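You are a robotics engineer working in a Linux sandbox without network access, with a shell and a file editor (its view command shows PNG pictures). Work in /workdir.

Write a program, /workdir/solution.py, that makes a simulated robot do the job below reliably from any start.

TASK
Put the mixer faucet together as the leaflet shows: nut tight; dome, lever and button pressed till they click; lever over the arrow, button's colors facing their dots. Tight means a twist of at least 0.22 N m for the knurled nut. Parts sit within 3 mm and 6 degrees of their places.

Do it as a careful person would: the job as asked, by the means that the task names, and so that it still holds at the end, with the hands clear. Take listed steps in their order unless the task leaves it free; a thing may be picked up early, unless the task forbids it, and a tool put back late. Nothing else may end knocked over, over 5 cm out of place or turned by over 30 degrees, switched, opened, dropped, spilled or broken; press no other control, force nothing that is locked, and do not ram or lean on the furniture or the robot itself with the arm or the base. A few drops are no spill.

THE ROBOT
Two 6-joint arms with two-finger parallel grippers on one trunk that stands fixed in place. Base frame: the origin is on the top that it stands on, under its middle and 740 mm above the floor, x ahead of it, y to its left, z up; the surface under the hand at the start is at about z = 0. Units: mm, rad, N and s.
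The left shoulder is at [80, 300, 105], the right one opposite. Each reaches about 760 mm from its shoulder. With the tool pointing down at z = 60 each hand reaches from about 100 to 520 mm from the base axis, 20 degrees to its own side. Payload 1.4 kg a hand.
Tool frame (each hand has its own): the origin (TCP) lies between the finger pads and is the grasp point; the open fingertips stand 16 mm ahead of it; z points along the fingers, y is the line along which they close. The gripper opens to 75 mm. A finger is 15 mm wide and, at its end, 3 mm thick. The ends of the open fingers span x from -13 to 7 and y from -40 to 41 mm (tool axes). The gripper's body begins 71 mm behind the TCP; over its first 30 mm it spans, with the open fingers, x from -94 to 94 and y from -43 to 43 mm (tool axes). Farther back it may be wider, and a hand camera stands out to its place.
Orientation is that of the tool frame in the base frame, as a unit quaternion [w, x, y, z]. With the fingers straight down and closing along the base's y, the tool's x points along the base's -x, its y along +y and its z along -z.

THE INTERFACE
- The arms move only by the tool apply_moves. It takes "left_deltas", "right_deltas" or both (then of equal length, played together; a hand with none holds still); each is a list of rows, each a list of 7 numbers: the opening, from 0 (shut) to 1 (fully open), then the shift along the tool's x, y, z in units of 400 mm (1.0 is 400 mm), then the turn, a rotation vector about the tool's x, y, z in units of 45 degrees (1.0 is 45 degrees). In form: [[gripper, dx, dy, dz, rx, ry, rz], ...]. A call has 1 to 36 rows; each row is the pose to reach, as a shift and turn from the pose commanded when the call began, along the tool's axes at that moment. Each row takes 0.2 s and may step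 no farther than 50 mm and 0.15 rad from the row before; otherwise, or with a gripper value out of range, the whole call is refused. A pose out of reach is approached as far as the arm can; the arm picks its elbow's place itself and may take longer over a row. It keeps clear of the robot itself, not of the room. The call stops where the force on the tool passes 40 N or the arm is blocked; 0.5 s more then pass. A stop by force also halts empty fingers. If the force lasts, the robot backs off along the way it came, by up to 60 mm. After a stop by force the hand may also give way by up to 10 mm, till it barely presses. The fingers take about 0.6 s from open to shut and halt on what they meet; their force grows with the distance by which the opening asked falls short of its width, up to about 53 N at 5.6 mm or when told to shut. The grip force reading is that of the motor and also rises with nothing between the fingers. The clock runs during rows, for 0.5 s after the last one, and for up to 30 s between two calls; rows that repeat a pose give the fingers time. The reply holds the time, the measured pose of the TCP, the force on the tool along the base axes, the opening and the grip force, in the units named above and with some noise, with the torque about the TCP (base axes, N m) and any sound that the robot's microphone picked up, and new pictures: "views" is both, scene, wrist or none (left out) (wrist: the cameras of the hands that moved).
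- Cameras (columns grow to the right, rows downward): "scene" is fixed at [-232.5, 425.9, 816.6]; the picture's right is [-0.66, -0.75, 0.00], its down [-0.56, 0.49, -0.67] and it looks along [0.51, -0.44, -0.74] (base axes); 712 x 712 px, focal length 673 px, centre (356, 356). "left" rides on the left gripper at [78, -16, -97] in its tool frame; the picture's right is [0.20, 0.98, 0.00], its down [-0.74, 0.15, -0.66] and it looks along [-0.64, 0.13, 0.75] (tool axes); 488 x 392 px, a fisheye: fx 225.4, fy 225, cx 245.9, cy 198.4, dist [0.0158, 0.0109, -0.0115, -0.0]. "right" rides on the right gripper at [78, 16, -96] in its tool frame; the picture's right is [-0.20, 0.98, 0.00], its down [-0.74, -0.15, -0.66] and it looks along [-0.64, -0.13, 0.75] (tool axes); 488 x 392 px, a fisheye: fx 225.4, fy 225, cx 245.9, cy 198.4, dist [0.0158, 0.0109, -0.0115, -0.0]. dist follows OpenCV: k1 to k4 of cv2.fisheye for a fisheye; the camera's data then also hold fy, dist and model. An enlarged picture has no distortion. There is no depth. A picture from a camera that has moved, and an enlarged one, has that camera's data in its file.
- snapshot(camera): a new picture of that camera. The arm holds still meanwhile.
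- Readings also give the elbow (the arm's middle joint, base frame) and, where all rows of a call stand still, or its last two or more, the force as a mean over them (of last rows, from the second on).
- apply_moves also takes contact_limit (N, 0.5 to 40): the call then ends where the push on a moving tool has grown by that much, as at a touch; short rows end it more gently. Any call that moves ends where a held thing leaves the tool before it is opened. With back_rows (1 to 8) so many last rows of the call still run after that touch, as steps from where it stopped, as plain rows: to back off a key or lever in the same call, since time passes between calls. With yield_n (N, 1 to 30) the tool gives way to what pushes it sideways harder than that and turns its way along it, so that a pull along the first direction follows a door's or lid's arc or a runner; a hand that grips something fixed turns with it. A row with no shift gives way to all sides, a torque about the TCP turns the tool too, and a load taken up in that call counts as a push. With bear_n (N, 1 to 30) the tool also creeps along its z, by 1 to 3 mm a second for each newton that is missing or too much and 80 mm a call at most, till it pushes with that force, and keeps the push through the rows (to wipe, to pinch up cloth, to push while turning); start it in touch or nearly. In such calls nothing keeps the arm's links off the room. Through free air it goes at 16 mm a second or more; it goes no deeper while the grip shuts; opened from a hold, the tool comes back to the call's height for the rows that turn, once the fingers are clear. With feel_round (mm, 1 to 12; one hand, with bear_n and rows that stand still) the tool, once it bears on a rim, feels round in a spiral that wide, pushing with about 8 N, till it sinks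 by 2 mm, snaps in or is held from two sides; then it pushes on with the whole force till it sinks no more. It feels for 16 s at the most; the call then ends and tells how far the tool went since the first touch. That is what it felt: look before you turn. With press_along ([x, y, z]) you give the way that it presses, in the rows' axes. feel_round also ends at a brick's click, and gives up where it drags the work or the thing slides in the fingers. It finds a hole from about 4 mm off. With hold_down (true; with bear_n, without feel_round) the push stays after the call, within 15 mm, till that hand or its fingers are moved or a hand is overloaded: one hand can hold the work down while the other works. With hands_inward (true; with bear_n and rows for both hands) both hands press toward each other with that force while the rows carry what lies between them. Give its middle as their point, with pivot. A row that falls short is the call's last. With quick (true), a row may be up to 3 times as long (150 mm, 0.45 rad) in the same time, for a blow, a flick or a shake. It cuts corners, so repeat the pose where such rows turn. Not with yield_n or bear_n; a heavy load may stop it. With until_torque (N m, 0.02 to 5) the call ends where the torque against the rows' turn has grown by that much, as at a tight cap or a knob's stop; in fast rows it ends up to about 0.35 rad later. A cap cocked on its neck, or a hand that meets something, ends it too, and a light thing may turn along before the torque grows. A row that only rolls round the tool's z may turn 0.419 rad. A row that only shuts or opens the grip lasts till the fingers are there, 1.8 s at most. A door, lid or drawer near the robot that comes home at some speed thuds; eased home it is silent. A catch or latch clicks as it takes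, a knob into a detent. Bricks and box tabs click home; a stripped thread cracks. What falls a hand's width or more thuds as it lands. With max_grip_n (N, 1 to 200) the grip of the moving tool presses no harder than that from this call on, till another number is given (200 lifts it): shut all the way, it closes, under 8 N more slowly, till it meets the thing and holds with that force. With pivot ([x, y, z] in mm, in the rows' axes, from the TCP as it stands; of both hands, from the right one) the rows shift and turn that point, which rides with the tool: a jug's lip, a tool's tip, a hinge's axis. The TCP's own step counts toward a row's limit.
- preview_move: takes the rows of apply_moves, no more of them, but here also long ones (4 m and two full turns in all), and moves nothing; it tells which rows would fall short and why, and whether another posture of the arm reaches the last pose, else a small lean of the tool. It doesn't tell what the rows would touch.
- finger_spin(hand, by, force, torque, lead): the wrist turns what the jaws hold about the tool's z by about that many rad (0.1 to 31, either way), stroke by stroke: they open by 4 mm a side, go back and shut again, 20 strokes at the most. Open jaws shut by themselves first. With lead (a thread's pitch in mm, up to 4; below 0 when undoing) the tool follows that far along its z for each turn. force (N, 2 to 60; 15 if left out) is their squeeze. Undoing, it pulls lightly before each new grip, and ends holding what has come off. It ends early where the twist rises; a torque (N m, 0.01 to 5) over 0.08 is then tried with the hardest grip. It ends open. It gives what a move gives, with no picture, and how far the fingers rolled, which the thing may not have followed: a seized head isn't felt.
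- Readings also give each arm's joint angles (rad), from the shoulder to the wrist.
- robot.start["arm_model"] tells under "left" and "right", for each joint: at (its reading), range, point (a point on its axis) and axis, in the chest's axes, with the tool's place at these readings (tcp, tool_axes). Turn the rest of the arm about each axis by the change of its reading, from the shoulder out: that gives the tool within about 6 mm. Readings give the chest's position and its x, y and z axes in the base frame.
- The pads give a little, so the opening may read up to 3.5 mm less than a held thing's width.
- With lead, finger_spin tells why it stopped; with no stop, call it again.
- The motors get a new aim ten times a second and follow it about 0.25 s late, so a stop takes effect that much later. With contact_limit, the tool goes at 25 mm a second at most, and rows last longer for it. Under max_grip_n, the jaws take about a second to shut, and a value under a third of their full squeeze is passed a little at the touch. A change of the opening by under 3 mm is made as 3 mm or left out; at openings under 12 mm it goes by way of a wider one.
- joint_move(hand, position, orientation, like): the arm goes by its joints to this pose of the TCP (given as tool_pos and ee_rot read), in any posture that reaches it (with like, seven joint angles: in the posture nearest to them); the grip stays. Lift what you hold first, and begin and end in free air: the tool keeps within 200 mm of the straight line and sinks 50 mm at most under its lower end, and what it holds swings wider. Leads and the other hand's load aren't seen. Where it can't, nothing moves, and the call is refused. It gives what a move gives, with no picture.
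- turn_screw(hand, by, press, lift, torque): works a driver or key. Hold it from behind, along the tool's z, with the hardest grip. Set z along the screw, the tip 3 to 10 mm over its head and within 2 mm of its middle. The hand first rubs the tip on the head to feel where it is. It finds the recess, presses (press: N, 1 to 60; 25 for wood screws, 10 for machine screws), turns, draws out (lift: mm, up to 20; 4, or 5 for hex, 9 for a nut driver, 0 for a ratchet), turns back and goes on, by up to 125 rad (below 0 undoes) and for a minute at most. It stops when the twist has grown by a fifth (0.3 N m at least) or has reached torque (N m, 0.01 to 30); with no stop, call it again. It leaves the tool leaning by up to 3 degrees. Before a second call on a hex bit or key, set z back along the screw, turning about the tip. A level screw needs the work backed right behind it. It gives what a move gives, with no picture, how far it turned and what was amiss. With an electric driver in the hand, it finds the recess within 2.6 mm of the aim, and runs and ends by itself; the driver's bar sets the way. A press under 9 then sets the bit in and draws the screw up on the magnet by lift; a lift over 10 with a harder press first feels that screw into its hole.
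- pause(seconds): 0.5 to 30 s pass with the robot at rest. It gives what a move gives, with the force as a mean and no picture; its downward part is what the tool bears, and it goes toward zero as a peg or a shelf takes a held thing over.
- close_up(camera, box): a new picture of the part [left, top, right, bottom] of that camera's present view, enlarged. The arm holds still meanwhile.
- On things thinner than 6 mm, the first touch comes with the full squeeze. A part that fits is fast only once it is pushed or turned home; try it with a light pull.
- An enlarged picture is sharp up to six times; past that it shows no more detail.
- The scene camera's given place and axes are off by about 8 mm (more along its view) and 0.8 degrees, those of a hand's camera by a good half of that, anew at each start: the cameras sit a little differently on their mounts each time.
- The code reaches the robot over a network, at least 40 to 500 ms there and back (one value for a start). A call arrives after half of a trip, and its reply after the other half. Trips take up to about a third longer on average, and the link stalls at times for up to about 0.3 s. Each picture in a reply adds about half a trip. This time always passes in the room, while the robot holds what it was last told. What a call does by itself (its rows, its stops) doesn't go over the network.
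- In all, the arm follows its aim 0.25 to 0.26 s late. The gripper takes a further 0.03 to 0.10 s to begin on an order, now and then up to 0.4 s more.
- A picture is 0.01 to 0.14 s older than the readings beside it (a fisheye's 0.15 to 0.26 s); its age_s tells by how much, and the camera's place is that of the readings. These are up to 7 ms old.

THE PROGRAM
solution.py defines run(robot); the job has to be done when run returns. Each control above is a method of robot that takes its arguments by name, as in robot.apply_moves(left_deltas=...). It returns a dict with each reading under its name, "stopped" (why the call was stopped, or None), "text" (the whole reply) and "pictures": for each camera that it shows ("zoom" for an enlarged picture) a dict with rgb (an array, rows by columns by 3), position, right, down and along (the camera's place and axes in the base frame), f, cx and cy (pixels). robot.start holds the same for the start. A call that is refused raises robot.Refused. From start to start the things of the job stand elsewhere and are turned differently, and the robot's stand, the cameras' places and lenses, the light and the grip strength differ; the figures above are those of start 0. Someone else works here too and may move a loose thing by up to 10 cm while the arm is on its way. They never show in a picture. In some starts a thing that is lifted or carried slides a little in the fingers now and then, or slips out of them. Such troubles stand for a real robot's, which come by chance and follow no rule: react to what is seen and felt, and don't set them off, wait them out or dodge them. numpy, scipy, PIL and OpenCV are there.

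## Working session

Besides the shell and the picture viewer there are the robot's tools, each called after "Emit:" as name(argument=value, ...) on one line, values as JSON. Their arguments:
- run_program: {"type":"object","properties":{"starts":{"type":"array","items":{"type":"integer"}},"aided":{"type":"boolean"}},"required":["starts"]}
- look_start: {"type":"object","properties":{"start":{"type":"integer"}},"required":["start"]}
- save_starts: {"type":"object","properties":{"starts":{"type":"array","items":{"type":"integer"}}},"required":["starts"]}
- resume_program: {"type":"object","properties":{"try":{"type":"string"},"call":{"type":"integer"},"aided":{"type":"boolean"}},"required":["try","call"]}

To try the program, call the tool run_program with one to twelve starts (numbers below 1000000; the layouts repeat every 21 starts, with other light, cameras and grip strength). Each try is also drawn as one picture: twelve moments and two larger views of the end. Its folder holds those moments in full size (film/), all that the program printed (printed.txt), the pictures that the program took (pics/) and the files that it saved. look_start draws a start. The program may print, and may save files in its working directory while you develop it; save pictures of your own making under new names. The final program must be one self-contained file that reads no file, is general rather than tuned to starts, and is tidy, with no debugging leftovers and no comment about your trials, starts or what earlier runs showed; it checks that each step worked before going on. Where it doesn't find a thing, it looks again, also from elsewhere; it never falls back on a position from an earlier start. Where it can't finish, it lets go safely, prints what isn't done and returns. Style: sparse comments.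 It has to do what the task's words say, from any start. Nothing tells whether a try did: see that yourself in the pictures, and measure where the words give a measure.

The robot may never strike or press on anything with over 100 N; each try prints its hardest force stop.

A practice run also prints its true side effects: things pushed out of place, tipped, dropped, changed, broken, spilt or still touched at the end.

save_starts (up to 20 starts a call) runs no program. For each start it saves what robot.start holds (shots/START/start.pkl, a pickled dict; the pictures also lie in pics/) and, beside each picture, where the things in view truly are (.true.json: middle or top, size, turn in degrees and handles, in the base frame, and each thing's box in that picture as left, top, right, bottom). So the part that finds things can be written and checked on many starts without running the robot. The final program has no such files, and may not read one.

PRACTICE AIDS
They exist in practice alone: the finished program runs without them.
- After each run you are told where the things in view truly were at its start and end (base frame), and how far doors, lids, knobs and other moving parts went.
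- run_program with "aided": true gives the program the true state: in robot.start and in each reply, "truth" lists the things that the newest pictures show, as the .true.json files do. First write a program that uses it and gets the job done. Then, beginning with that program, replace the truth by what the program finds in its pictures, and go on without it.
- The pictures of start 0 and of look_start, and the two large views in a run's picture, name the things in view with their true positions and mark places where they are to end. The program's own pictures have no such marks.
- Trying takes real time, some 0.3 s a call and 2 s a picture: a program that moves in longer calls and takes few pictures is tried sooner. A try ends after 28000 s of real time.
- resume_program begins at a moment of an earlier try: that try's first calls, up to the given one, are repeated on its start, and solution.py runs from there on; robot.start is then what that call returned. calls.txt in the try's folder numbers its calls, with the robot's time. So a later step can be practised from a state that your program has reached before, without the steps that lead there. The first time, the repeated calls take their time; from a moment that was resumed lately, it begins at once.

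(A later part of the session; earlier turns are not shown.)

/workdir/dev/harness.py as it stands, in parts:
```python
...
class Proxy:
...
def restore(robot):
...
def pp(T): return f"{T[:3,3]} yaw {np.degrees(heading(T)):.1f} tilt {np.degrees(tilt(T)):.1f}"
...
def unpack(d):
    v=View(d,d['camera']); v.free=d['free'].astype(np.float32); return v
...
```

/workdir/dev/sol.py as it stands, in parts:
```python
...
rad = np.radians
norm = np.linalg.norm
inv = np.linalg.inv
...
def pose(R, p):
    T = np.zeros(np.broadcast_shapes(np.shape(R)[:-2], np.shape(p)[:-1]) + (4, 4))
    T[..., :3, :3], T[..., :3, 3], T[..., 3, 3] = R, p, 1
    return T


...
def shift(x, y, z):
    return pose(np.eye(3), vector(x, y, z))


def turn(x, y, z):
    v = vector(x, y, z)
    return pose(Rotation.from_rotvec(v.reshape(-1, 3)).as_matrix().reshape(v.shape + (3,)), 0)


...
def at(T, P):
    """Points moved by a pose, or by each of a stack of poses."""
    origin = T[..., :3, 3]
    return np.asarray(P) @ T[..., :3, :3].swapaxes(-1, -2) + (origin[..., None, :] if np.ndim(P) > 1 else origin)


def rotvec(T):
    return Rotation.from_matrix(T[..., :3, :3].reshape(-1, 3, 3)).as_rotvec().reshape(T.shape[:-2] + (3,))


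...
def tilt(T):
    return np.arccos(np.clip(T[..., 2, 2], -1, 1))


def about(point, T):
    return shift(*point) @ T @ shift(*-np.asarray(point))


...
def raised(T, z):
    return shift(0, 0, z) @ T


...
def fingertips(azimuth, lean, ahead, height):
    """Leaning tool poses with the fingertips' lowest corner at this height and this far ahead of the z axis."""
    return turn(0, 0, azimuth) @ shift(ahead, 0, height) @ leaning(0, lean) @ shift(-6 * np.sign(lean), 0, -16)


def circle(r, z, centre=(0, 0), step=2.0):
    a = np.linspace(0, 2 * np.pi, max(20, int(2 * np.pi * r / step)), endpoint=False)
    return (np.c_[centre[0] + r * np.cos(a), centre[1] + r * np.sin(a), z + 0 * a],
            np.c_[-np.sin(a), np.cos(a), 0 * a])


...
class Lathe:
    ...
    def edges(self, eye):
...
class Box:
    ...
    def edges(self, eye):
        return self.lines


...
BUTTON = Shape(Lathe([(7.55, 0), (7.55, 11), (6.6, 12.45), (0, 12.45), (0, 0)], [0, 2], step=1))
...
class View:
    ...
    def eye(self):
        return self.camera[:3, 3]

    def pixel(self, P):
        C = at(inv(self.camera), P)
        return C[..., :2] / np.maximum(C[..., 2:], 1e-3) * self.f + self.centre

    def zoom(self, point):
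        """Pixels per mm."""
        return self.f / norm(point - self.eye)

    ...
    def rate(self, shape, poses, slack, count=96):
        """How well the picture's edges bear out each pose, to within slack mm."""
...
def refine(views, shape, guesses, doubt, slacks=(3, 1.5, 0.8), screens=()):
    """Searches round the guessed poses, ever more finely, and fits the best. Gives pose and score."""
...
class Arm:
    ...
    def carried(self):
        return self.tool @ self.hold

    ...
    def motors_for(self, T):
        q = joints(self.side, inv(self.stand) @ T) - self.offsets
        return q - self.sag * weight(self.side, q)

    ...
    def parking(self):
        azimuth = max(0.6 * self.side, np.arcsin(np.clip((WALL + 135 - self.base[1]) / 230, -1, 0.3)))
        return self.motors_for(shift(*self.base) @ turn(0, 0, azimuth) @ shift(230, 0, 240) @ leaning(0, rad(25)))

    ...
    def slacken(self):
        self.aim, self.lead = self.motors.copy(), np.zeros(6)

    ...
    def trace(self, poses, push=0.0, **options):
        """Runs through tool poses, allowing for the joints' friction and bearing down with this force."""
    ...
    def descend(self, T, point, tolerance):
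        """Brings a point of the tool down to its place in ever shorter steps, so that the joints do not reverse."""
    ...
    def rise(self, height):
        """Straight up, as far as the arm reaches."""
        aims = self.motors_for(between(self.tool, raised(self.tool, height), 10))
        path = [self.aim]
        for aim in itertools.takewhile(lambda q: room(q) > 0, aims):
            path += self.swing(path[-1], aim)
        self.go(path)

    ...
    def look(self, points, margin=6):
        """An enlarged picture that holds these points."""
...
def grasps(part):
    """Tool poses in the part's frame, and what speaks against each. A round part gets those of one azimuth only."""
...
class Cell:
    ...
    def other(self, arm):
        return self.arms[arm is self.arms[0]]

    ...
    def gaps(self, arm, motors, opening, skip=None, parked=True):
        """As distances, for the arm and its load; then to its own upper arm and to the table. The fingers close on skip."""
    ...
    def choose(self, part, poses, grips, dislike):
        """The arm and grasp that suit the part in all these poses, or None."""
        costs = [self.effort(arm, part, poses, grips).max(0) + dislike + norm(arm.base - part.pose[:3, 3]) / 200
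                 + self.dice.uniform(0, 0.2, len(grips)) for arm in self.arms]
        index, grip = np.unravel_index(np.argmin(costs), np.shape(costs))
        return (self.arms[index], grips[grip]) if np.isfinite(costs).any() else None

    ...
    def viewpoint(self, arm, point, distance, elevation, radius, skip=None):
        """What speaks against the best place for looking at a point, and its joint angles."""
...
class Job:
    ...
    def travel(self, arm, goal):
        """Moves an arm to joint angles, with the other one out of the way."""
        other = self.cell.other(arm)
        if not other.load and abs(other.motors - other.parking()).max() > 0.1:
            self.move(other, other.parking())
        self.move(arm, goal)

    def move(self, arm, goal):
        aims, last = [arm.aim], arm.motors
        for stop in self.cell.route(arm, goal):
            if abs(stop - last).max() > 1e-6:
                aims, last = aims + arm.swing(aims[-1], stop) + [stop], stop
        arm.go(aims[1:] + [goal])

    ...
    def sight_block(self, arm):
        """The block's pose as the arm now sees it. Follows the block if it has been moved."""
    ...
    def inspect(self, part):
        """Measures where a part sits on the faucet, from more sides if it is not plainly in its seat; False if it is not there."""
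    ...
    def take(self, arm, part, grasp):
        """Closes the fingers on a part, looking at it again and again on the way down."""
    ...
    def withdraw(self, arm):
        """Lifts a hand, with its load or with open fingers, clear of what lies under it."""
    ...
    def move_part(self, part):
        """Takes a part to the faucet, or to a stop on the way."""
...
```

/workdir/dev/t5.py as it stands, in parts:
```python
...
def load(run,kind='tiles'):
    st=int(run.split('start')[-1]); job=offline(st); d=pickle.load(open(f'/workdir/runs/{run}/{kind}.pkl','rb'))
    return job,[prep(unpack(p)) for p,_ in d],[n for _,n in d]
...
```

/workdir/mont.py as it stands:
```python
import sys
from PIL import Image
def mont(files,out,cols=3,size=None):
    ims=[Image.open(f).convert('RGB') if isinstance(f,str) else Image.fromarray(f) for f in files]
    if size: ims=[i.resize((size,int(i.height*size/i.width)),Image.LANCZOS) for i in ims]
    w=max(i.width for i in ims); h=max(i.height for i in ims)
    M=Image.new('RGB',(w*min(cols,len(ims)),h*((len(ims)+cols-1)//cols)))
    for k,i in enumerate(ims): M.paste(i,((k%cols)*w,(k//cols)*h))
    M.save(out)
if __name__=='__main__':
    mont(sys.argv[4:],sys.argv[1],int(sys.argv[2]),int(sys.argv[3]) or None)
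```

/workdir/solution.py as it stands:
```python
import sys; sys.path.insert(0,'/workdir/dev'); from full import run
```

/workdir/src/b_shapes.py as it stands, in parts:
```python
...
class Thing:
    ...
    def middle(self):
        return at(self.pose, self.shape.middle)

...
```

View /tmp/m.jpg

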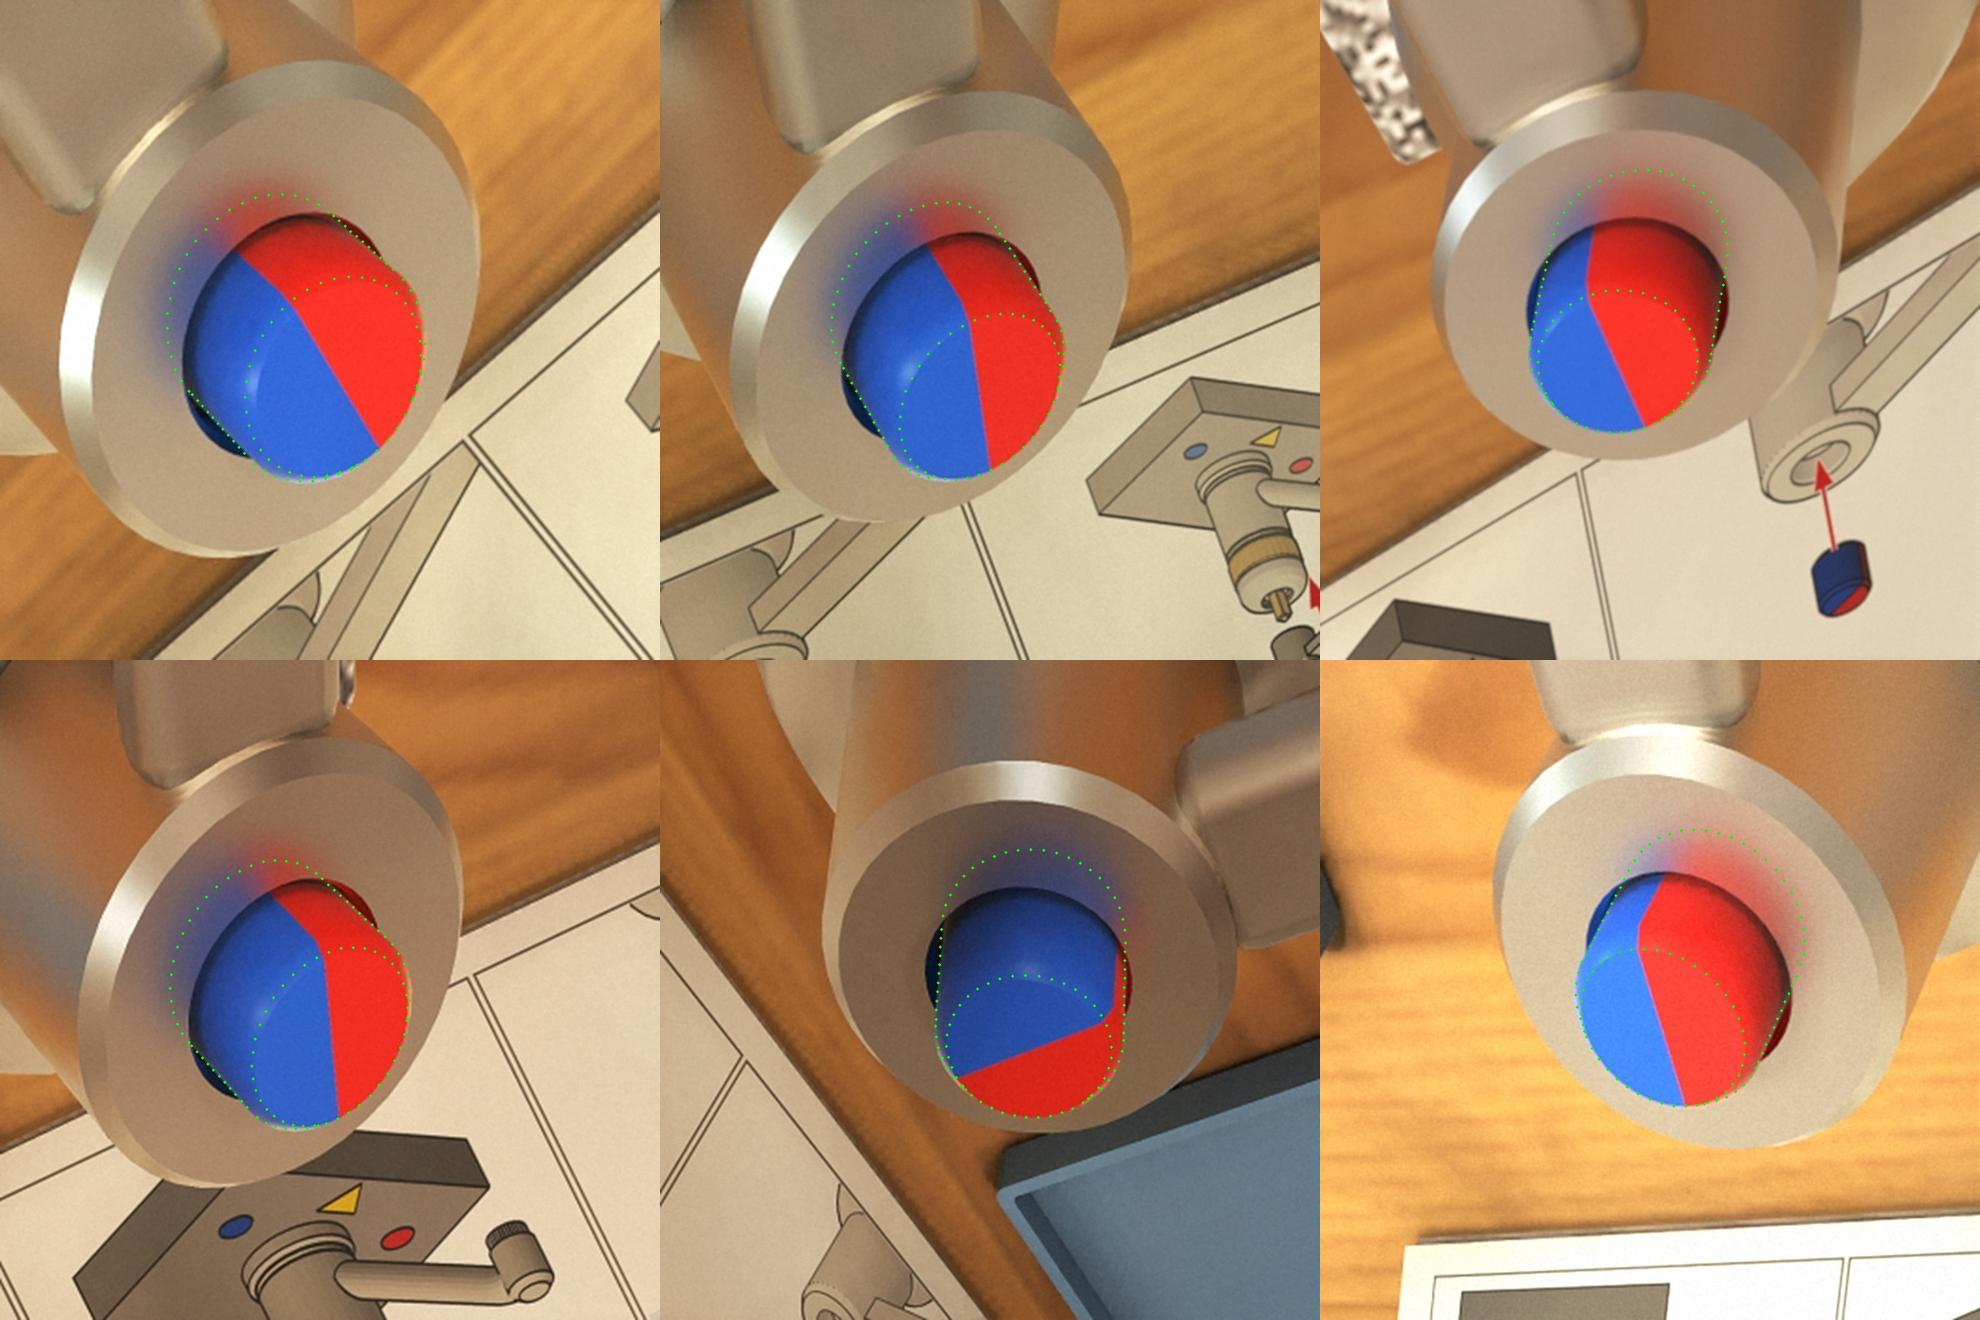

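```bash
cd /workdir/dev; cat > b1.py <<'E'
from harness import *
def pull(job,part):
    arm,grasp=job.cell.choose(part,part.pose[None],*grasps(part))
    job.take(arm,part,raised(grasp,-1.5)); T=arm.tool; n=len(job.sounds); z=arm.carried[2,3]
    for f in range(0,40,2):
        arm.trace(T,-f); print('  pull',f,pp(arm.carried),arm.force,arm.width)
        if len(job.sounds)>n or arm.carried[2,3]>z+9: break
    arm.slacken(); job.withdraw(arm); return arm
def watch(job,arm,part,label):
    o=job.cell.other(arm); v=o.look(at(part.pose,part.shape.middle)+22*np.r_[np.eye(3),-np.eye(3)],3)
    n=len(glob.glob('w_*.jpg')); im=cv2.resize(v.rgb,None,fx=1,fy=1); cv2.putText(im,label,(10,40),0,1.2,(255,255,0),2); cv2.imwrite(f'w_{n:03}.jpg',im[...,::-1])
def press(job,part,flex,ahead=0):
    azimuth, lean = np.reshape(np.meshgrid(rad(range(0, 360, 10)), rad(range(6, 42, 7))), (2, -1))
    tips = fingertips(azimuth, lean, ahead, part.shape.middle[2] + part.shape.half[2])
    choice = job.cell.choose(part, part.pose[None], raised(tips, 3), ((lean - rad(13)) / rad(15)) ** 2)
    arm, T = choice[0], part.pose @ raised(choice[1], -3); o=job.cell.other(arm)
    print('press',arm.name,'lean',np.degrees(np.arcsin(-T[2,0])),'dir',T[:3,2],'aim',at(T,[6,0,16]))
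    arm.opening, heard = part.span, len(job.sounds)
    job.travel(arm, arm.motors_for(raised(T, 35)))
    T = shift(*(at(job.sight_block(arm), T[:3, 3]) - at(job.block.pose, T[:3, 3]))[:2], 0) @ T
    print('  trimmed',at(T,[6,0,16]))
    print('  miss',arm.descend(raised(T, 2.5), [6, 0, 16], 0.6))
    for _ in range(30):
        c,q=job.cell.viewpoint(o,at(part.pose,part.shape.middle),230,rad(12),10,part)
        if q is not None and job.cell.gaps(o,q[None],o.opening,parked=False).min()>15:
            try: job.move(o,q); break
            except Trouble as e: print(e)
    watch(job,arm,part,'hover')
    for force in range(3, 32, 4):
        stop = arm.trace(T, force)
        print("  push", force, at(arm.tool, [6, 0, 16]), np.degrees(rotvec(arm.tool @ inv(T))), arm.force, arm.width)
        watch(job,arm,part,str(force))
        if stop or len(job.sounds) > heard: break
    arm.trace(T); watch(job,arm,part,'off')
    job.move(o,o.parking())
    arm.rise(35)
def run(robot):
    robot=Proxy(robot); job=restore(robot); job.block=job.cell.block
    part=job.parts[-1]; job.done=job.parts[:-1]
    print('is',pp(part.pose))
    press(job,part,0); job.inspect(part)
    for k in range(3):
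        arm=pull(job,part); job.move_part(part); job.inspect(part)
        press(job,part,0); job.inspect(part)
E
echo "import sys; sys.path.insert(0,'/workdir/dev'); from b1 import run" > ../solution.py; python3 -c "import b1"
```

```text
(no output)
```

Emit:
resume_program(try="039_start40", call=689, aided=true)

```text
start 40: the program ran to its end; ended at 1547 s after 273 calls; force stops 0; side effects: none; picture: runs/040_start40/film.png
truly, at the start (base frame, mm): foot ring middle [147.0, 71.0, 6.0], turned 91.0 degrees; glide ring middle [281.0, 270.0, 15.0], turned -88.0 degrees; glide ring middle [284.0, 182.0, 15.0], turned -88.0 degrees; swivel spout middle [367.0, 200.0, 57.0], turned -178.0 degrees; valve cartridge middle [336.0, -295.0, 42.0], turned -77.0 degrees; knurled nut middle [378.0, -375.0, 18.0], turned -94.0 degrees; dome cover middle [371.0, -463.0, 13.0], turned -94.0 degrees; faucet lever middle [290.0, -452.0, 19.0], turned 24.0 degrees; hot and cold button middle [227.0, -345.0, 7.0], turned 120.0 degrees; parts tray middle [336.0, -372.0, 11.0], turned -94.0 degrees; parts tray middle [326.0, 183.0, 37.0], turned -88.0 degrees; faucet block middle [315.0, -113.0, 61.0], turned -90.0 degrees; leaflet middle [536.0, 9.0, 133.0], turned -88.0 degrees
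truly, at the end (base frame, mm): foot ring middle [315.0, -113.0, 38.0], turned -31.0 degrees; glide ring middle [315.0, -113.0, 46.0], turned -170.0 degrees; glide ring middle [315.0, -113.0, 101.0], turned -142.0 degrees; swivel spout middle [255.0, -112.0, 100.0], turned -91.0 degrees; knurled nut middle [315.0, -113.0, 118.0], turned -55.0 degrees; dome cover middle [315.0, -113.0, 134.0], turned -82.0 degrees; faucet lever middle [277.0, -113.0, 159.0], turned -90.0 degrees; hot and cold button middle [314.0, -113.0, 175.0], turned -84.0 degrees; faucet block middle [315.0, -113.0, 61.0], turned -90.0 degrees; leaflet middle [536.0, 9.0, 133.0], turned -88.0 degrees; parts tray middle [326.0, 183.0, 37.0], turned -88.0 degrees; parts tray middle [336.0, -372.0, 11.0], turned -94.0 degrees
```

```bash
cd /workdir; grep -v "weigh\|  pre \|moved in" runs/040_start40/log.txt | cut -c1-150; ls runs/040_start40/w_* | wc -l
```

```text
restored /workdir/runs/039_start40/ck_1243.2.pkl
is [ -0.63   0.33 169.45] yaw 0.5 tilt 2.5
press right lean 29.258877851027705 dir [ 0.38  0.31 -0.87] aim [ -1.14   0.18 181.88]
  trimmed [ -0.29  -0.77 181.88]
  miss [ 0.14 -0.17 -1.47]
  push 3 [ -0.9   -1.82 180.93] [-0.38  0.43  0.15] [1.4 1.2 4.1] 0.0
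  push 7 [ -1.79  -1.23 180.12] [-0.38  0.43  0.38] [1.6 0.2 5. ] 0.0
  push 11 [ -1.62  -2.05 179.53] [-0.45  0.53  0.26] [ 1.8  0.4 10.2] 0.0
  push 15 [ -2.45  -2.19 178.83] [-0.55  0.67  0.38] [ 1.2 -0.1 12.7] 0.0
  push 19 [ -3.84  -2.42 177.94] [-0.59  0.71  0.49] [ 0.6  0.2 15.8] 0.0
  push 23 [ -3.77  -3.63 174.86] [-0.95  1.22  0.26] [ 1.3  0.1 18.7] 0.0
  push 27 [ -4.47  -3.72 172.28] [-1.25  1.64  0.37] [ 1.3  1.2 21. ] 0.0
  push 31 [ -5.04  -3.58 171.79] [-1.46  1.92  0.49] [ 0.6  0.8 24.3] 0.0
  seat #0 button: [ -0.57   0.7  169.01] yaw 1.5 tilt 0.9 score 0.76
  grasp miss [-0.27 -0.35  0.09] width 13.5 [-0.2  1.   1.2]
  pull 0 [ -1.21  -0.29 169.53] yaw 3.2 tilt 1.1 [0.7 0.2 0.6] 13.5
  pull 2 [ -1.02  -0.29 169.62] yaw 3.2 tilt 1.1 [0.5 0.7 0. ] 13.5
  pull 4 [ -0.62  -0.42 169.81] yaw 3.2 tilt 1.0 [-0.8  0.6 -3.1] 13.5
  pull 6 [ -0.76   0.02 170.11] yaw 3.3 tilt 0.8 [ 1.6  0.7 -4.5] 13.5
  pull 8 [ -0.69   0.19 170.11] yaw 3.2 tilt 0.9 [-0.9  0.2 -8.4] 13.5
  pull 10 [ -0.66   0.53 170.31] yaw 3.3 tilt 0.8 [ 0.8  0.5 -9.6] 13.5
   [743] heard: pop
  pull 12 [ 14.09  10.7  195.17] yaw 3.2 tilt 6.1 [ 2.   0.  -1.7] 13.5
button right 5.5 spare 15 h 9.0 [ -1.05  -0.55 169.41] yaw 3.2 tilt 1.1 lean 29.0
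  hand #4 button: [  6.28   5.83 203.93] yaw 1.9 tilt 3.4 score 0.95
== CKPT call 751 t=1301.5 real=69 wait=61 pics=17 rss=236 hover button
  trim [ 0.38 -0.7  -0.38]
  hand #5 button: [ -1.41  -0.33 186.99] yaw 2.6 tilt 1.6 score 0.96
  settle [ 0.03 -0.49 -0.61] [ -0.64  -1.74 176.  ] yaw 3.4 tilt 0.8
    slide 170.0 [ -0.08  -0.14 173.7 ] yaw 3.4 tilt 0.7 [0.4 1.4 1.6]
    wiggle 0 [2. 0.] 5.0 [0. 0.] [  1.94  -1.66 171.93] yaw 3.7 tilt 1.2 [-2.2  0.4 -0.7]
    wiggle 1 [-1.94  0.92] 4.6 [-0.18  0.12] [ -0.69   1.5  172.13] yaw 3.6 tilt 1.2 [1.6 0.4 1.4]
    wiggle 2 [ 1.46 -1.78] 5.4 [-0.76 -0.43] [  1.55  -1.86 172.36] yaw 3.9 tilt 1.6 [-0.3  0.4  0.5]
    wiggle 3 [-0.6   2.38] 5.9 [-0.99 -0.78] [ -0.9    1.84 172.  ] yaw 3.3 tilt 1.3 [ 1.7 -0.5  1.8]
    wiggle 4 [-0.51 -2.55] 5.7 [-1.1 -1. ] [  0.65  -4.15 173.35] yaw 3.7 tilt 0.9 [0.5 1.9 1.5]
    wiggle 5 [1.64 2.21] 5.6 [-1.65 -0.89] [ -0.48   1.83 171.51] yaw 3.6 tilt 1.5 [-0.3 -0.9 -0.6]
    wiggle 6 [-2.56 -1.37] 5.1 [-1.22 -1.16] [ -3.16  -3.49 173.54] yaw 3.4 tilt 0.8 [1.4 1.4 1.5]
    wiggle 7 [3.05 0.15] 4.7 [-1.24 -0.89] [  1.13  -0.66 172.06] yaw 3.5 tilt 1.6 [-1.1  0.5  0.4]
    wiggle 8 [-2.96  1.22] 5.3 [-0.86 -1.03] [ -1.36   1.24 172.28] yaw 3.5 tilt 0.8 [1.7 0.4 1.6]
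    wiggle 9 [ 2.25 -2.48] 6.5 [-1.54 -1.41] [  1.62  -2.14 172.35] yaw 3.9 tilt 1.5 [-0.8  1.6 -0.4]
    wiggle 10 [-1.02  3.35] 7.3 [-1.55 -1.88] [ -1.41   2.16 171.99] yaw 3.0 tilt 1.2 [ 0.6 -0.6  1. ]
    wiggle 11 [-0.53 -3.61] 7.4 [-1.64 -1.9 ] [ -0.41  -5.69 173.51] yaw 3.7 tilt 1.3 [0.2 1.2 3. ]
    wiggle 12 [2.1  3.16] 6.9 [-1.87 -1.66] [  0.49   2.05 169.8 ] yaw 3.3 tilt 2.0 [-0.2 -1.2 -0.4]
  seat #6 button: [  0.09   0.13 168.71] yaw 3.2 tilt 0.9 score 0.77
press right lean 27.381662924619125 dir [ 0.34  0.31 -0.89] aim [ -0.1    0.21 181.16]
  trimmed [  0.42  -0.39 181.16]
  miss [-0.22 -0.73 -0.48]
  push 3 [ -0.83  -1.74 180.77] [-0.15  0.27 -0.04] [0.2 0.9 2. ] 0.0
  push 7 [ -1.19  -2.   179.98] [-0.32  0.51  0.07] [-0.8  0.5  5.3] 0.0
  push 11 [ -2.38  -2.89 178.6 ] [-0.58  0.88  0.07] [-0.7  0.3  7. ] 0.0
   [803] heard: snap
  push 15 [ -2.44  -1.9  177.09] [-0.64  1.13  0.24] [ 0.1  1.  13. ] 0.0
  seat #7 button: [ -0.34   0.35 167.88] yaw 2.9 tilt 0.8 score 0.78
  grasp miss [0.27 0.08 0.48] width 13.5 [0.8 0.7 0.5]
  pull 0 [  1.11  -0.22 167.15] yaw 2.8 tilt 0.4 [0.9 0.9 0.5] 13.5
  pull 2 [  1.27  -0.08 167.39] yaw 2.6 tilt 0.6 [ 1.2  1.  -0.8] 13.5
  pull 4 [  1.35   0.06 167.58] yaw 2.6 tilt 0.5 [ 1.  -0.5 -4.2] 13.5
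  pull 6 [  1.53   0.03 167.91] yaw 2.5 tilt 0.7 [ 0.6 -1.  -4.7] 13.5
  pull 8 [  1.66   0.17 168.21] yaw 2.4 tilt 0.7 [ 1.5  0.8 -6. ] 13.5
  pull 10 [  1.78   0.34 168.42] yaw 2.5 tilt 0.8 [ 0.3 -0.4 -7.6] 13.5
  pull 12 [  2.01   0.48 168.62] yaw 2.5 tilt 0.9 [ 1.   0.5 -8.8] 13.5
  pull 14 [  2.27   0.47 168.85] yaw 2.4 tilt 1.0 [  0.7   0.5 -12.4] 13.5
   [831] heard: pop
  pull 16 [ 26.68  18.5  213.17] yaw 1.5 tilt 12.7 [0.3 0.  0.3] 13.5
button right 5.7 spare 15 h 10.0 [  1.24  -0.35 167.11] yaw 2.9 tilt 0.2 lean 29.0
  hand #11 button: [  3.98   2.75 198.13] yaw 0.0 tilt 2.2 score 0.92
== CKPT call 839 t=1415.6 real=190 wait=172 pics=34 rss=244 hover button
  trim [ 0.71 -0.96 -0.18]
  hand #12 button: [  0.24  -1.05 183.94] yaw 7.8 tilt 0.7 score 0.94
  settle [ 0.04 -0.16 -1.18] [  1.99  -1.47 175.65] yaw 2.8 tilt 0.3
    slide 169.6 [  2.2   -0.62 173.05] yaw 2.8 tilt 0.7 [0.6 0.2 3.2]
    slide 165.9 [  1.74   0.22 167.77] yaw 3.0 tilt 0.7 [0.1 0.1 3.9]
  seat #13 button: [ -0.2    0.27 168.85] yaw 2.9 tilt 1.0 score 0.76
press right lean 27.95334813886172 dir [ 0.39  0.26 -0.88] aim [ -0.37   0.14 181.3 ]
  trimmed [ -0.78   0.66 181.3 ]
  miss [ 0.23  0.27 -0.67]
  push 3 [ -2.17  -0.21 180.55] [-0.39  0.4   0.04] [0.9 0.1 3.1] 0.0
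  push 7 [ -2.33  -0.62 180.14] [-0.41  0.61  0.09] [0.8 0.5 5.8] 0.0
  push 11 [ -3.54  -0.96 178.55] [-0.51  0.74  0.09] [0.5 0.3 6.7] 0.0
  push 15 [ -4.41  -1.48 177.58] [-0.87  1.04  0.15] [ 1.5 -0.2 10.3] 0.0
   [875] heard: snap
  push 19 [ -4.66  -1.27 176.47] [-0.85  1.27  0.1 ] [ 0.6 -0.2 14.9] 0.0
  seat #14 button: [  0.06   0.29 167.61] yaw 2.0 tilt 1.0 score 0.76
  grasp miss [ 0.27 -0.38 -0.39] width 13.6 [0.8 0.7 3.8]
  pull 0 [ -0.55  -0.4  167.83] yaw 2.2 tilt 0.4 [-0.6  0.3  3.4] 13.6
  pull 2 [ -0.16  -0.61 168.14] yaw 2.1 tilt 0.4 [-0.5  0.5  1.3] 13.6
  pull 4 [ -0.06  -0.92 168.44] yaw 2.0 tilt 0.4 [-0.9 -0.3  0.1] 13.6
  pull 6 [  0.22  -0.93 168.74] yaw 2.0 tilt 0.0 [-0.9  0.8 -1. ] 13.6
  pull 8 [  0.51  -0.63 169.03] yaw 2.0 tilt 0.0 [-0.4 -0.2 -3.1] 13.6
  pull 10 [  0.8   -0.74 169.23] yaw 2.1 tilt 0.1 [-0.2  0.6 -5.7] 13.6
  pull 12 [  0.93  -0.61 169.43] yaw 2.1 tilt 0.1 [-1.4  0.5 -9. ] 13.6
  pull 14 [  1.    -0.58 170.06] yaw 2.0 tilt 0.3 [-0.9  1.2 -7.2] 13.6
   [905] heard: pop
  pull 16 [ 24.97  13.05 208.35] yaw 0.4 tilt 11.2 [-0.3 -0.8 -1.9] 13.6
button right 5.6 spare 15 h 10.0 [ -0.55  -0.4  167.83] yaw 2.2 tilt 0.4 lean 36.0
  hand #18 button: [  9.16   0.82 200.37] yaw -3.4 tilt 3.0 score 0.89
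== CKPT call 913 t=1492.4 real=273 wait=245 pics=52 rss=244 hover button
  trim [ 0.74 -1.21 -0.14]
  hand #19 button: [ -0.84  -0.53 185.73] yaw 2.8 tilt 0.8 score 0.89
  settle [-0.06 -0.12 -0.52] [  0.13  -1.73 176.34] yaw 2.1 tilt 0.4
    slide 170.3 [  1.67  -0.49 172.14] yaw 2.1 tilt 0.1 [2.  2.  1.2]
    slide 166.7 [  2.05  -1.01 167.97] yaw 1.9 tilt 0.2 [0.7 1.3 1.4]
   [929] heard: snap
  seat #20 button: [ -0.51   0.38 168.8 ] yaw 6.2 tilt 1.3 score 0.78
press right lean 27.33415497453945 dir [ 0.38  0.26 -0.89] aim [ -0.74   0.56 181.25]
  trimmed [ -0.4   -0.28 181.25]
  miss [-0.22 -0.22  0.32]
  push 3 [ -2.09  -1.3  180.79] [-0.02  0.25  0.11] [0.1 1.3 2.6] 0.0
  push 7 [ -2.27  -1.7  180.18] [0.01 0.21 0.11] [0.3 0.3 6.5] 0.0
  push 11 [ -3.23  -1.16 179.7 ] [-0.2   0.48  0.28] [-0.3  0.7  9.9] 0.0
  push 15 [ -3.77  -2.29 178.8 ] [-0.26  0.65  0.14] [-0.4 -0.1 10.9] 0.0
  push 19 [ -4.25  -2.96 178.22] [-0.46  0.92  0.13] [ 0.  -0.6 14.6] 0.0
  push 23 [ -4.7   -2.42 176.13] [-0.67  1.19  0.19] [ 0.6 -0.3 18.6] 0.0
  push 27 [ -5.46  -3.05 172.66] [-1.11  1.86  0.08] [-0.3  0.3 19.8] 0.0
  push 31 [ -5.46  -3.5  172.17] [-1.3   2.22  0.06] [ 0.1  0.5 22.1] 0.0
  seat #21 button: [ -0.01   0.16 168.3 ] yaw 6.4 tilt 1.0 score 0.74
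33
```

```bash
cd /workdir/runs/040_start40; python3 ../../mont.py /tmp/m.jpg 5 400 w_00[0-9].jpg w_01[0-9].jpg
```

```text
(no output)
```

View /tmp/m.jpg

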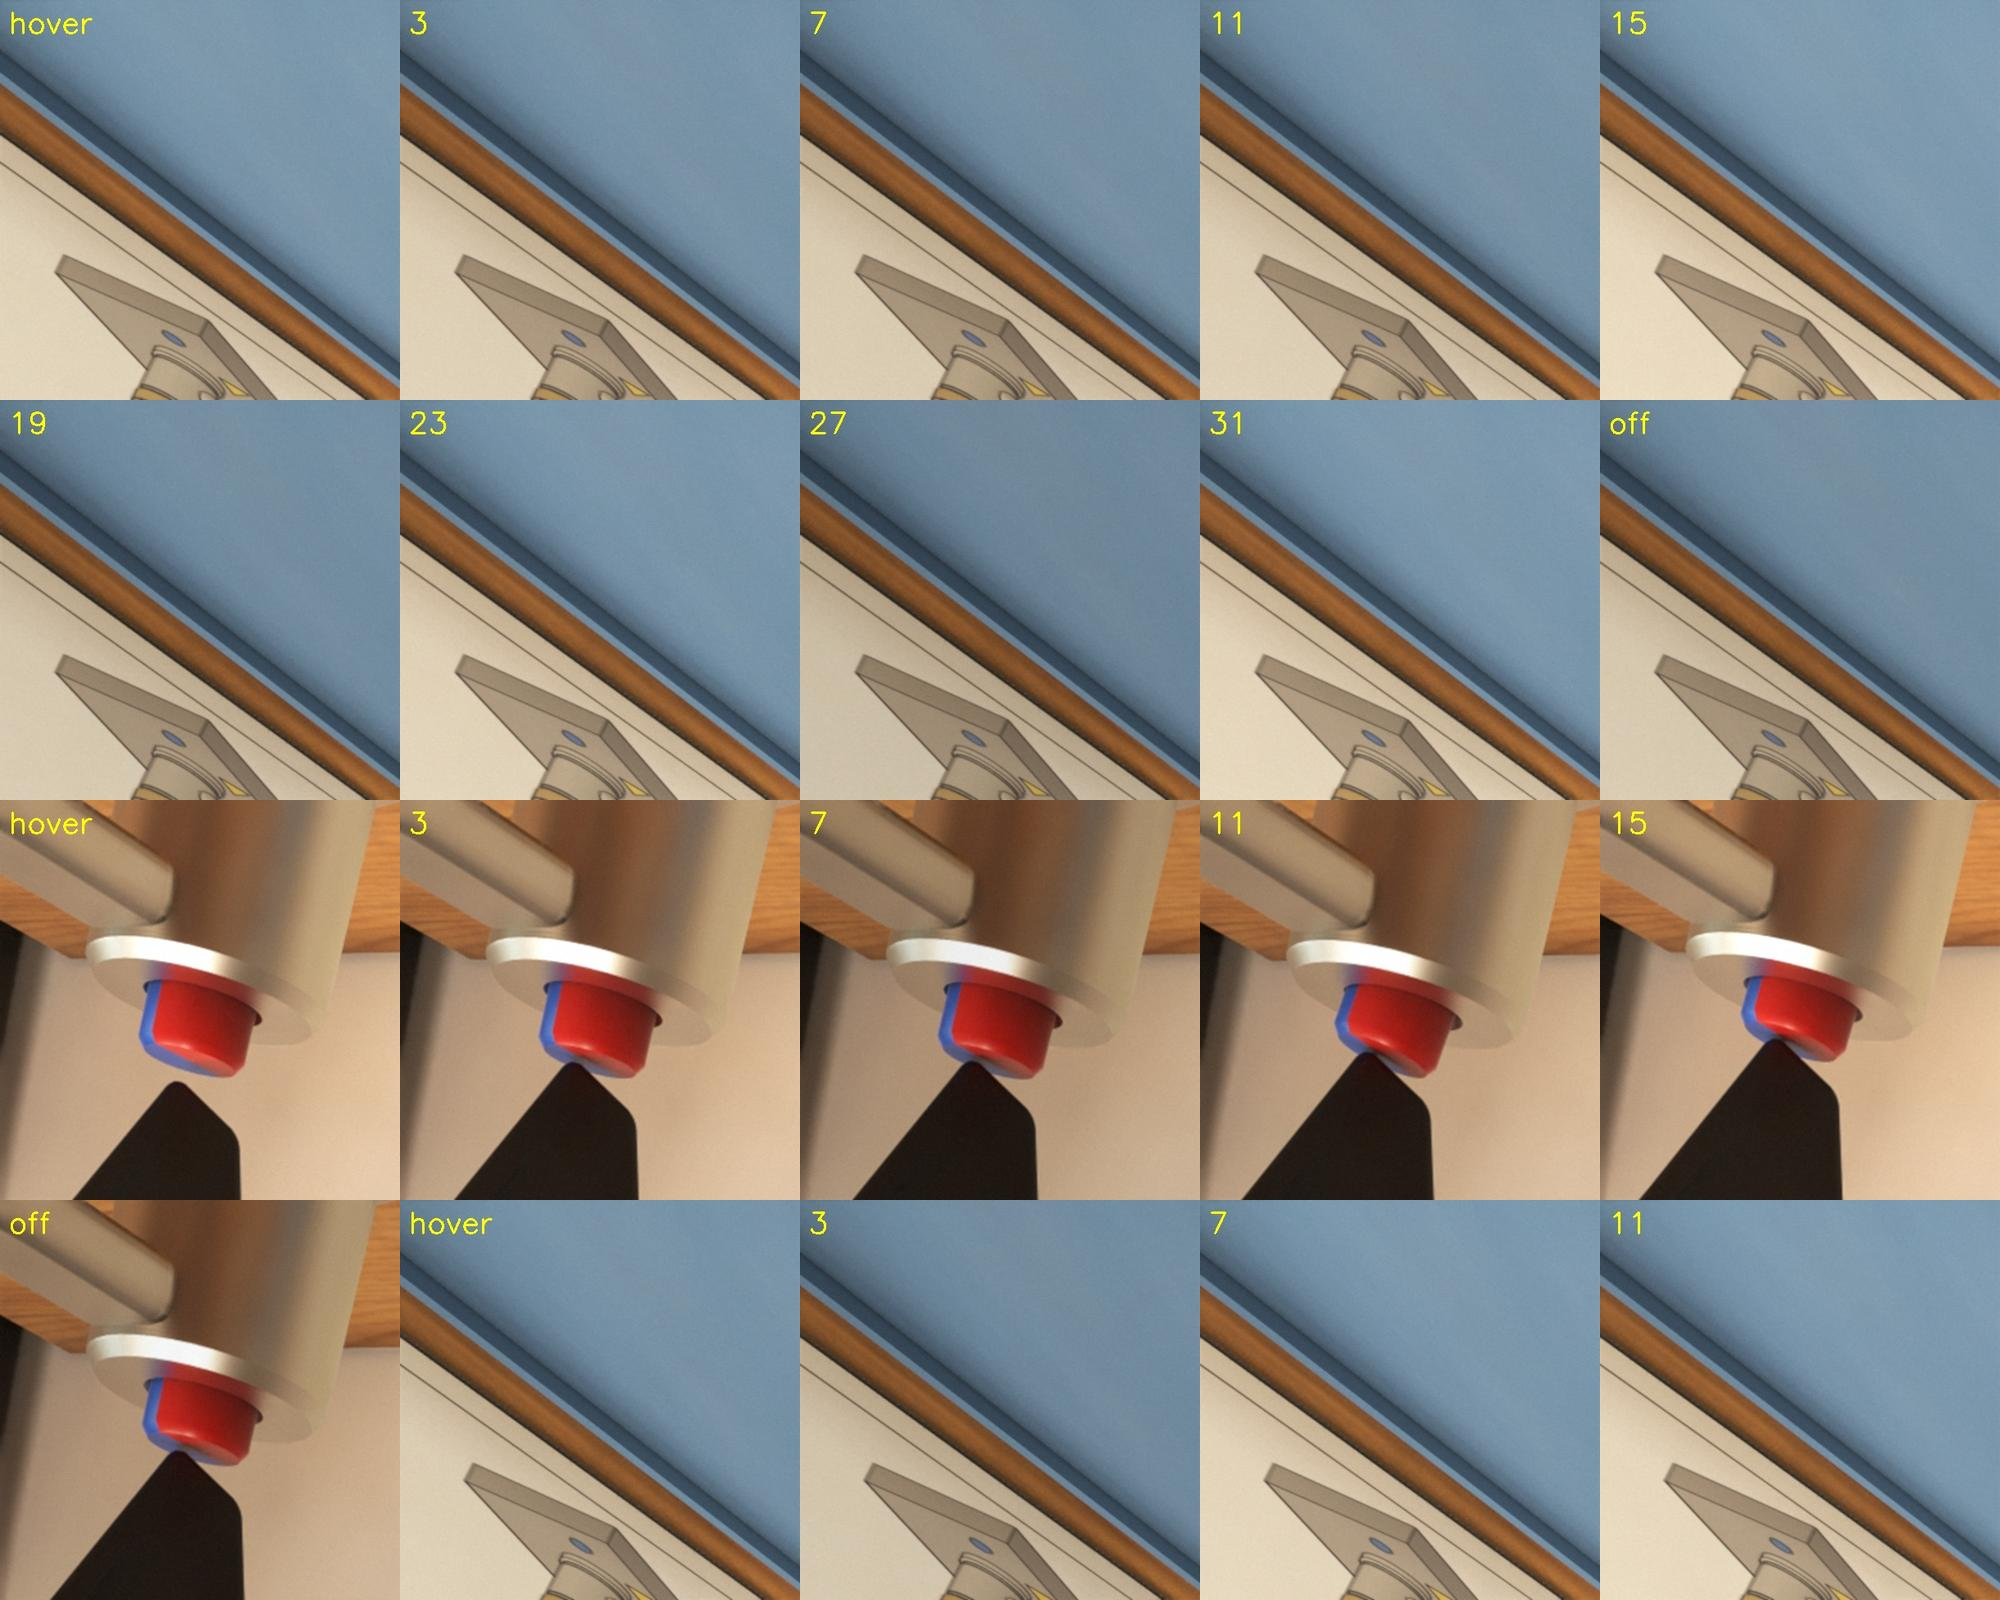

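```bash
cd /workdir/dev; cat > w9.py <<'E'
from harness import *
flip=about(BUTTON.middle,turn(np.pi,0,0)); out=[]
for f in sorted(glob.glob('/workdir/runs/03[2-9]*/v_*.pkl')):
    d=pickle.load(open(f,'rb'))
    if d[1]!='button' or d[0] not in('find',) or d[4]<.6: continue
    v=unpack(d[2]); T=d[3] if tilt(d[3])<1.5 else d[3]@flip
    r=[refine([v],BUTTON,X,[.08,.08,.1,2.5,2.5,4]) for X in (T,T@flip)]
    print(f[14:],d[0],round(d[4],2),'px/mm %.1f dist %.0f'%(v.zoom(T[:3,3]),norm(v.eye-T[:3,3])),[(round(s,2),round(float(v.rate(BUTTON,X[None],1.2)[0]),2),round(np.degrees(tilt(X))),round(at(X,BUTTON.middle)[2],1)) for X,s in r])
    if 'start29' in f or len(out)<3:
      col=[]
      for X,s in r:
        uv=v.pixel(at(X,BUTTON.skin)); c=uv.mean(0); z=450/(np.ptp(uv,axis=0).max()*1.5)
        M=np.array([[z,0,225-z*c[0]],[0,z,225-z*c[1]]]); im=cv2.warpAffine(v.rgb,M,(450,450),flags=cv2.INTER_CUBIC)
        for u in v.pixel(at(X,BUTTON.edges(at(inv(X),v.eye))[0])): cv2.circle(im,tuple(np.round(M@[*u,1]).astype(int).tolist()),1,(0,255,0),-1)
        col.append(im)
      out.append(np.vstack(col))
cv2.imwrite('/tmp/m.jpg',np.hstack(out)[...,::-1])
E
python3 w9.py | sed 's/np.float64//g'
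```

```text
032_start19/v_008.pkl find 0.89 px/mm 5.1 dist 276 [(0.88, 0.91, 1, (7.6)), (0.75, 0.86, 172, (1.7))]
032_start4/v_009.pkl find 0.86 px/mm 4.9 dist 278 [(0.86, 0.91, 1, (6.2)), (0.75, 0.91, 172, (4.3))]
032_start4/v_063.pkl find 0.84 px/mm 4.5 dist 278 [(0.83, 0.86, 1, (7.9)), (0.72, 0.86, 177, (2.6))]
033_start1/v_008.pkl find 0.73 px/mm 4.3 dist 269 [(0.64, 0.75, 1, (9.7)), (0.56, 0.75, 172, (8.9))]
033_start14/v_008.pkl find 0.89 px/mm 4.7 dist 275 [(0.88, 0.92, 1, (6.1)), (0.72, 0.89, 172, (4.4))]
033_start2/v_008.pkl find 0.85 px/mm 4.3 dist 282 [(0.81, 0.88, 1, (7.5)), (0.67, 0.88, 172, (4.2))]
033_start3/v_009.pkl find 0.85 px/mm 4.7 dist 278 [(0.83, 0.87, 1, (9.9)), (0.72, 0.83, 171, (7.5))]
033_start5/v_008.pkl find 0.91 px/mm 4.4 dist 292 [(0.91, 0.92, 1, (4.7)), (0.72, 0.87, 172, (1.9))]
036_start10/v_010.pkl find 0.83 px/mm 4.9 dist 283 [(0.82, 0.84, 1, (10.9)), (0.67, 0.83, 176, (5.8))]
036_start19/v_012.pkl find 0.82 px/mm 4.5 dist 301 [(0.82, 0.86, 1, (6.0)), (0.75, 0.86, 171, (3.6))]
036_start2/v_008.pkl find 0.84 px/mm 4.1 dist 269 [(0.8, 0.88, 1, (6.7)), (0.7, 0.86, 171, (5.2))]
036_start6/v_014.pkl find 0.87 px/mm 4.3 dist 269 [(0.86, 0.88, 1, (6.9)), (0.73, 0.86, 170, (4.4))]
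036_start7/v_008.pkl find 0.89 px/mm 4.5 dist 258 [(0.88, 0.91, 1, (11.7)), (0.74, 0.89, 171, (8.9))]
039_start26/v_008.pkl find 0.82 px/mm 4.7 dist 266 [(0.79, 0.88, 1, (9.0)), (0.76, 0.89, 172, (4.4))]
039_start29/v_010.pkl find 0.84 px/mm 5.8 dist 279 [(0.78, 0.87, 4, (11.1)), (0.81, 0.86, 178, (8.4))]
039_start31/v_008.pkl find 0.85 px/mm 4.3 dist 278 [(0.84, 0.88, 1, (10.1)), (0.68, 0.85, 173, (8.3))]
039_start35/v_009.pkl find 0.88 px/mm 5.6 dist 283 [(0.9, 0.91, 1, (5.8)), (0.75, 0.9, 172, (3.7))]
039_start35/v_076.pkl find 0.86 px/mm 4.2 dist 296 [(0.86, 0.92, 0, (5.5)), (0.69, 0.89, 171, (3.0))]
039_start40/v_008.pkl find 0.87 px/mm 4.7 dist 276 [(0.87, 0.89, 1, (8.6)), (0.72, 0.88, 170, (6.7))]
```

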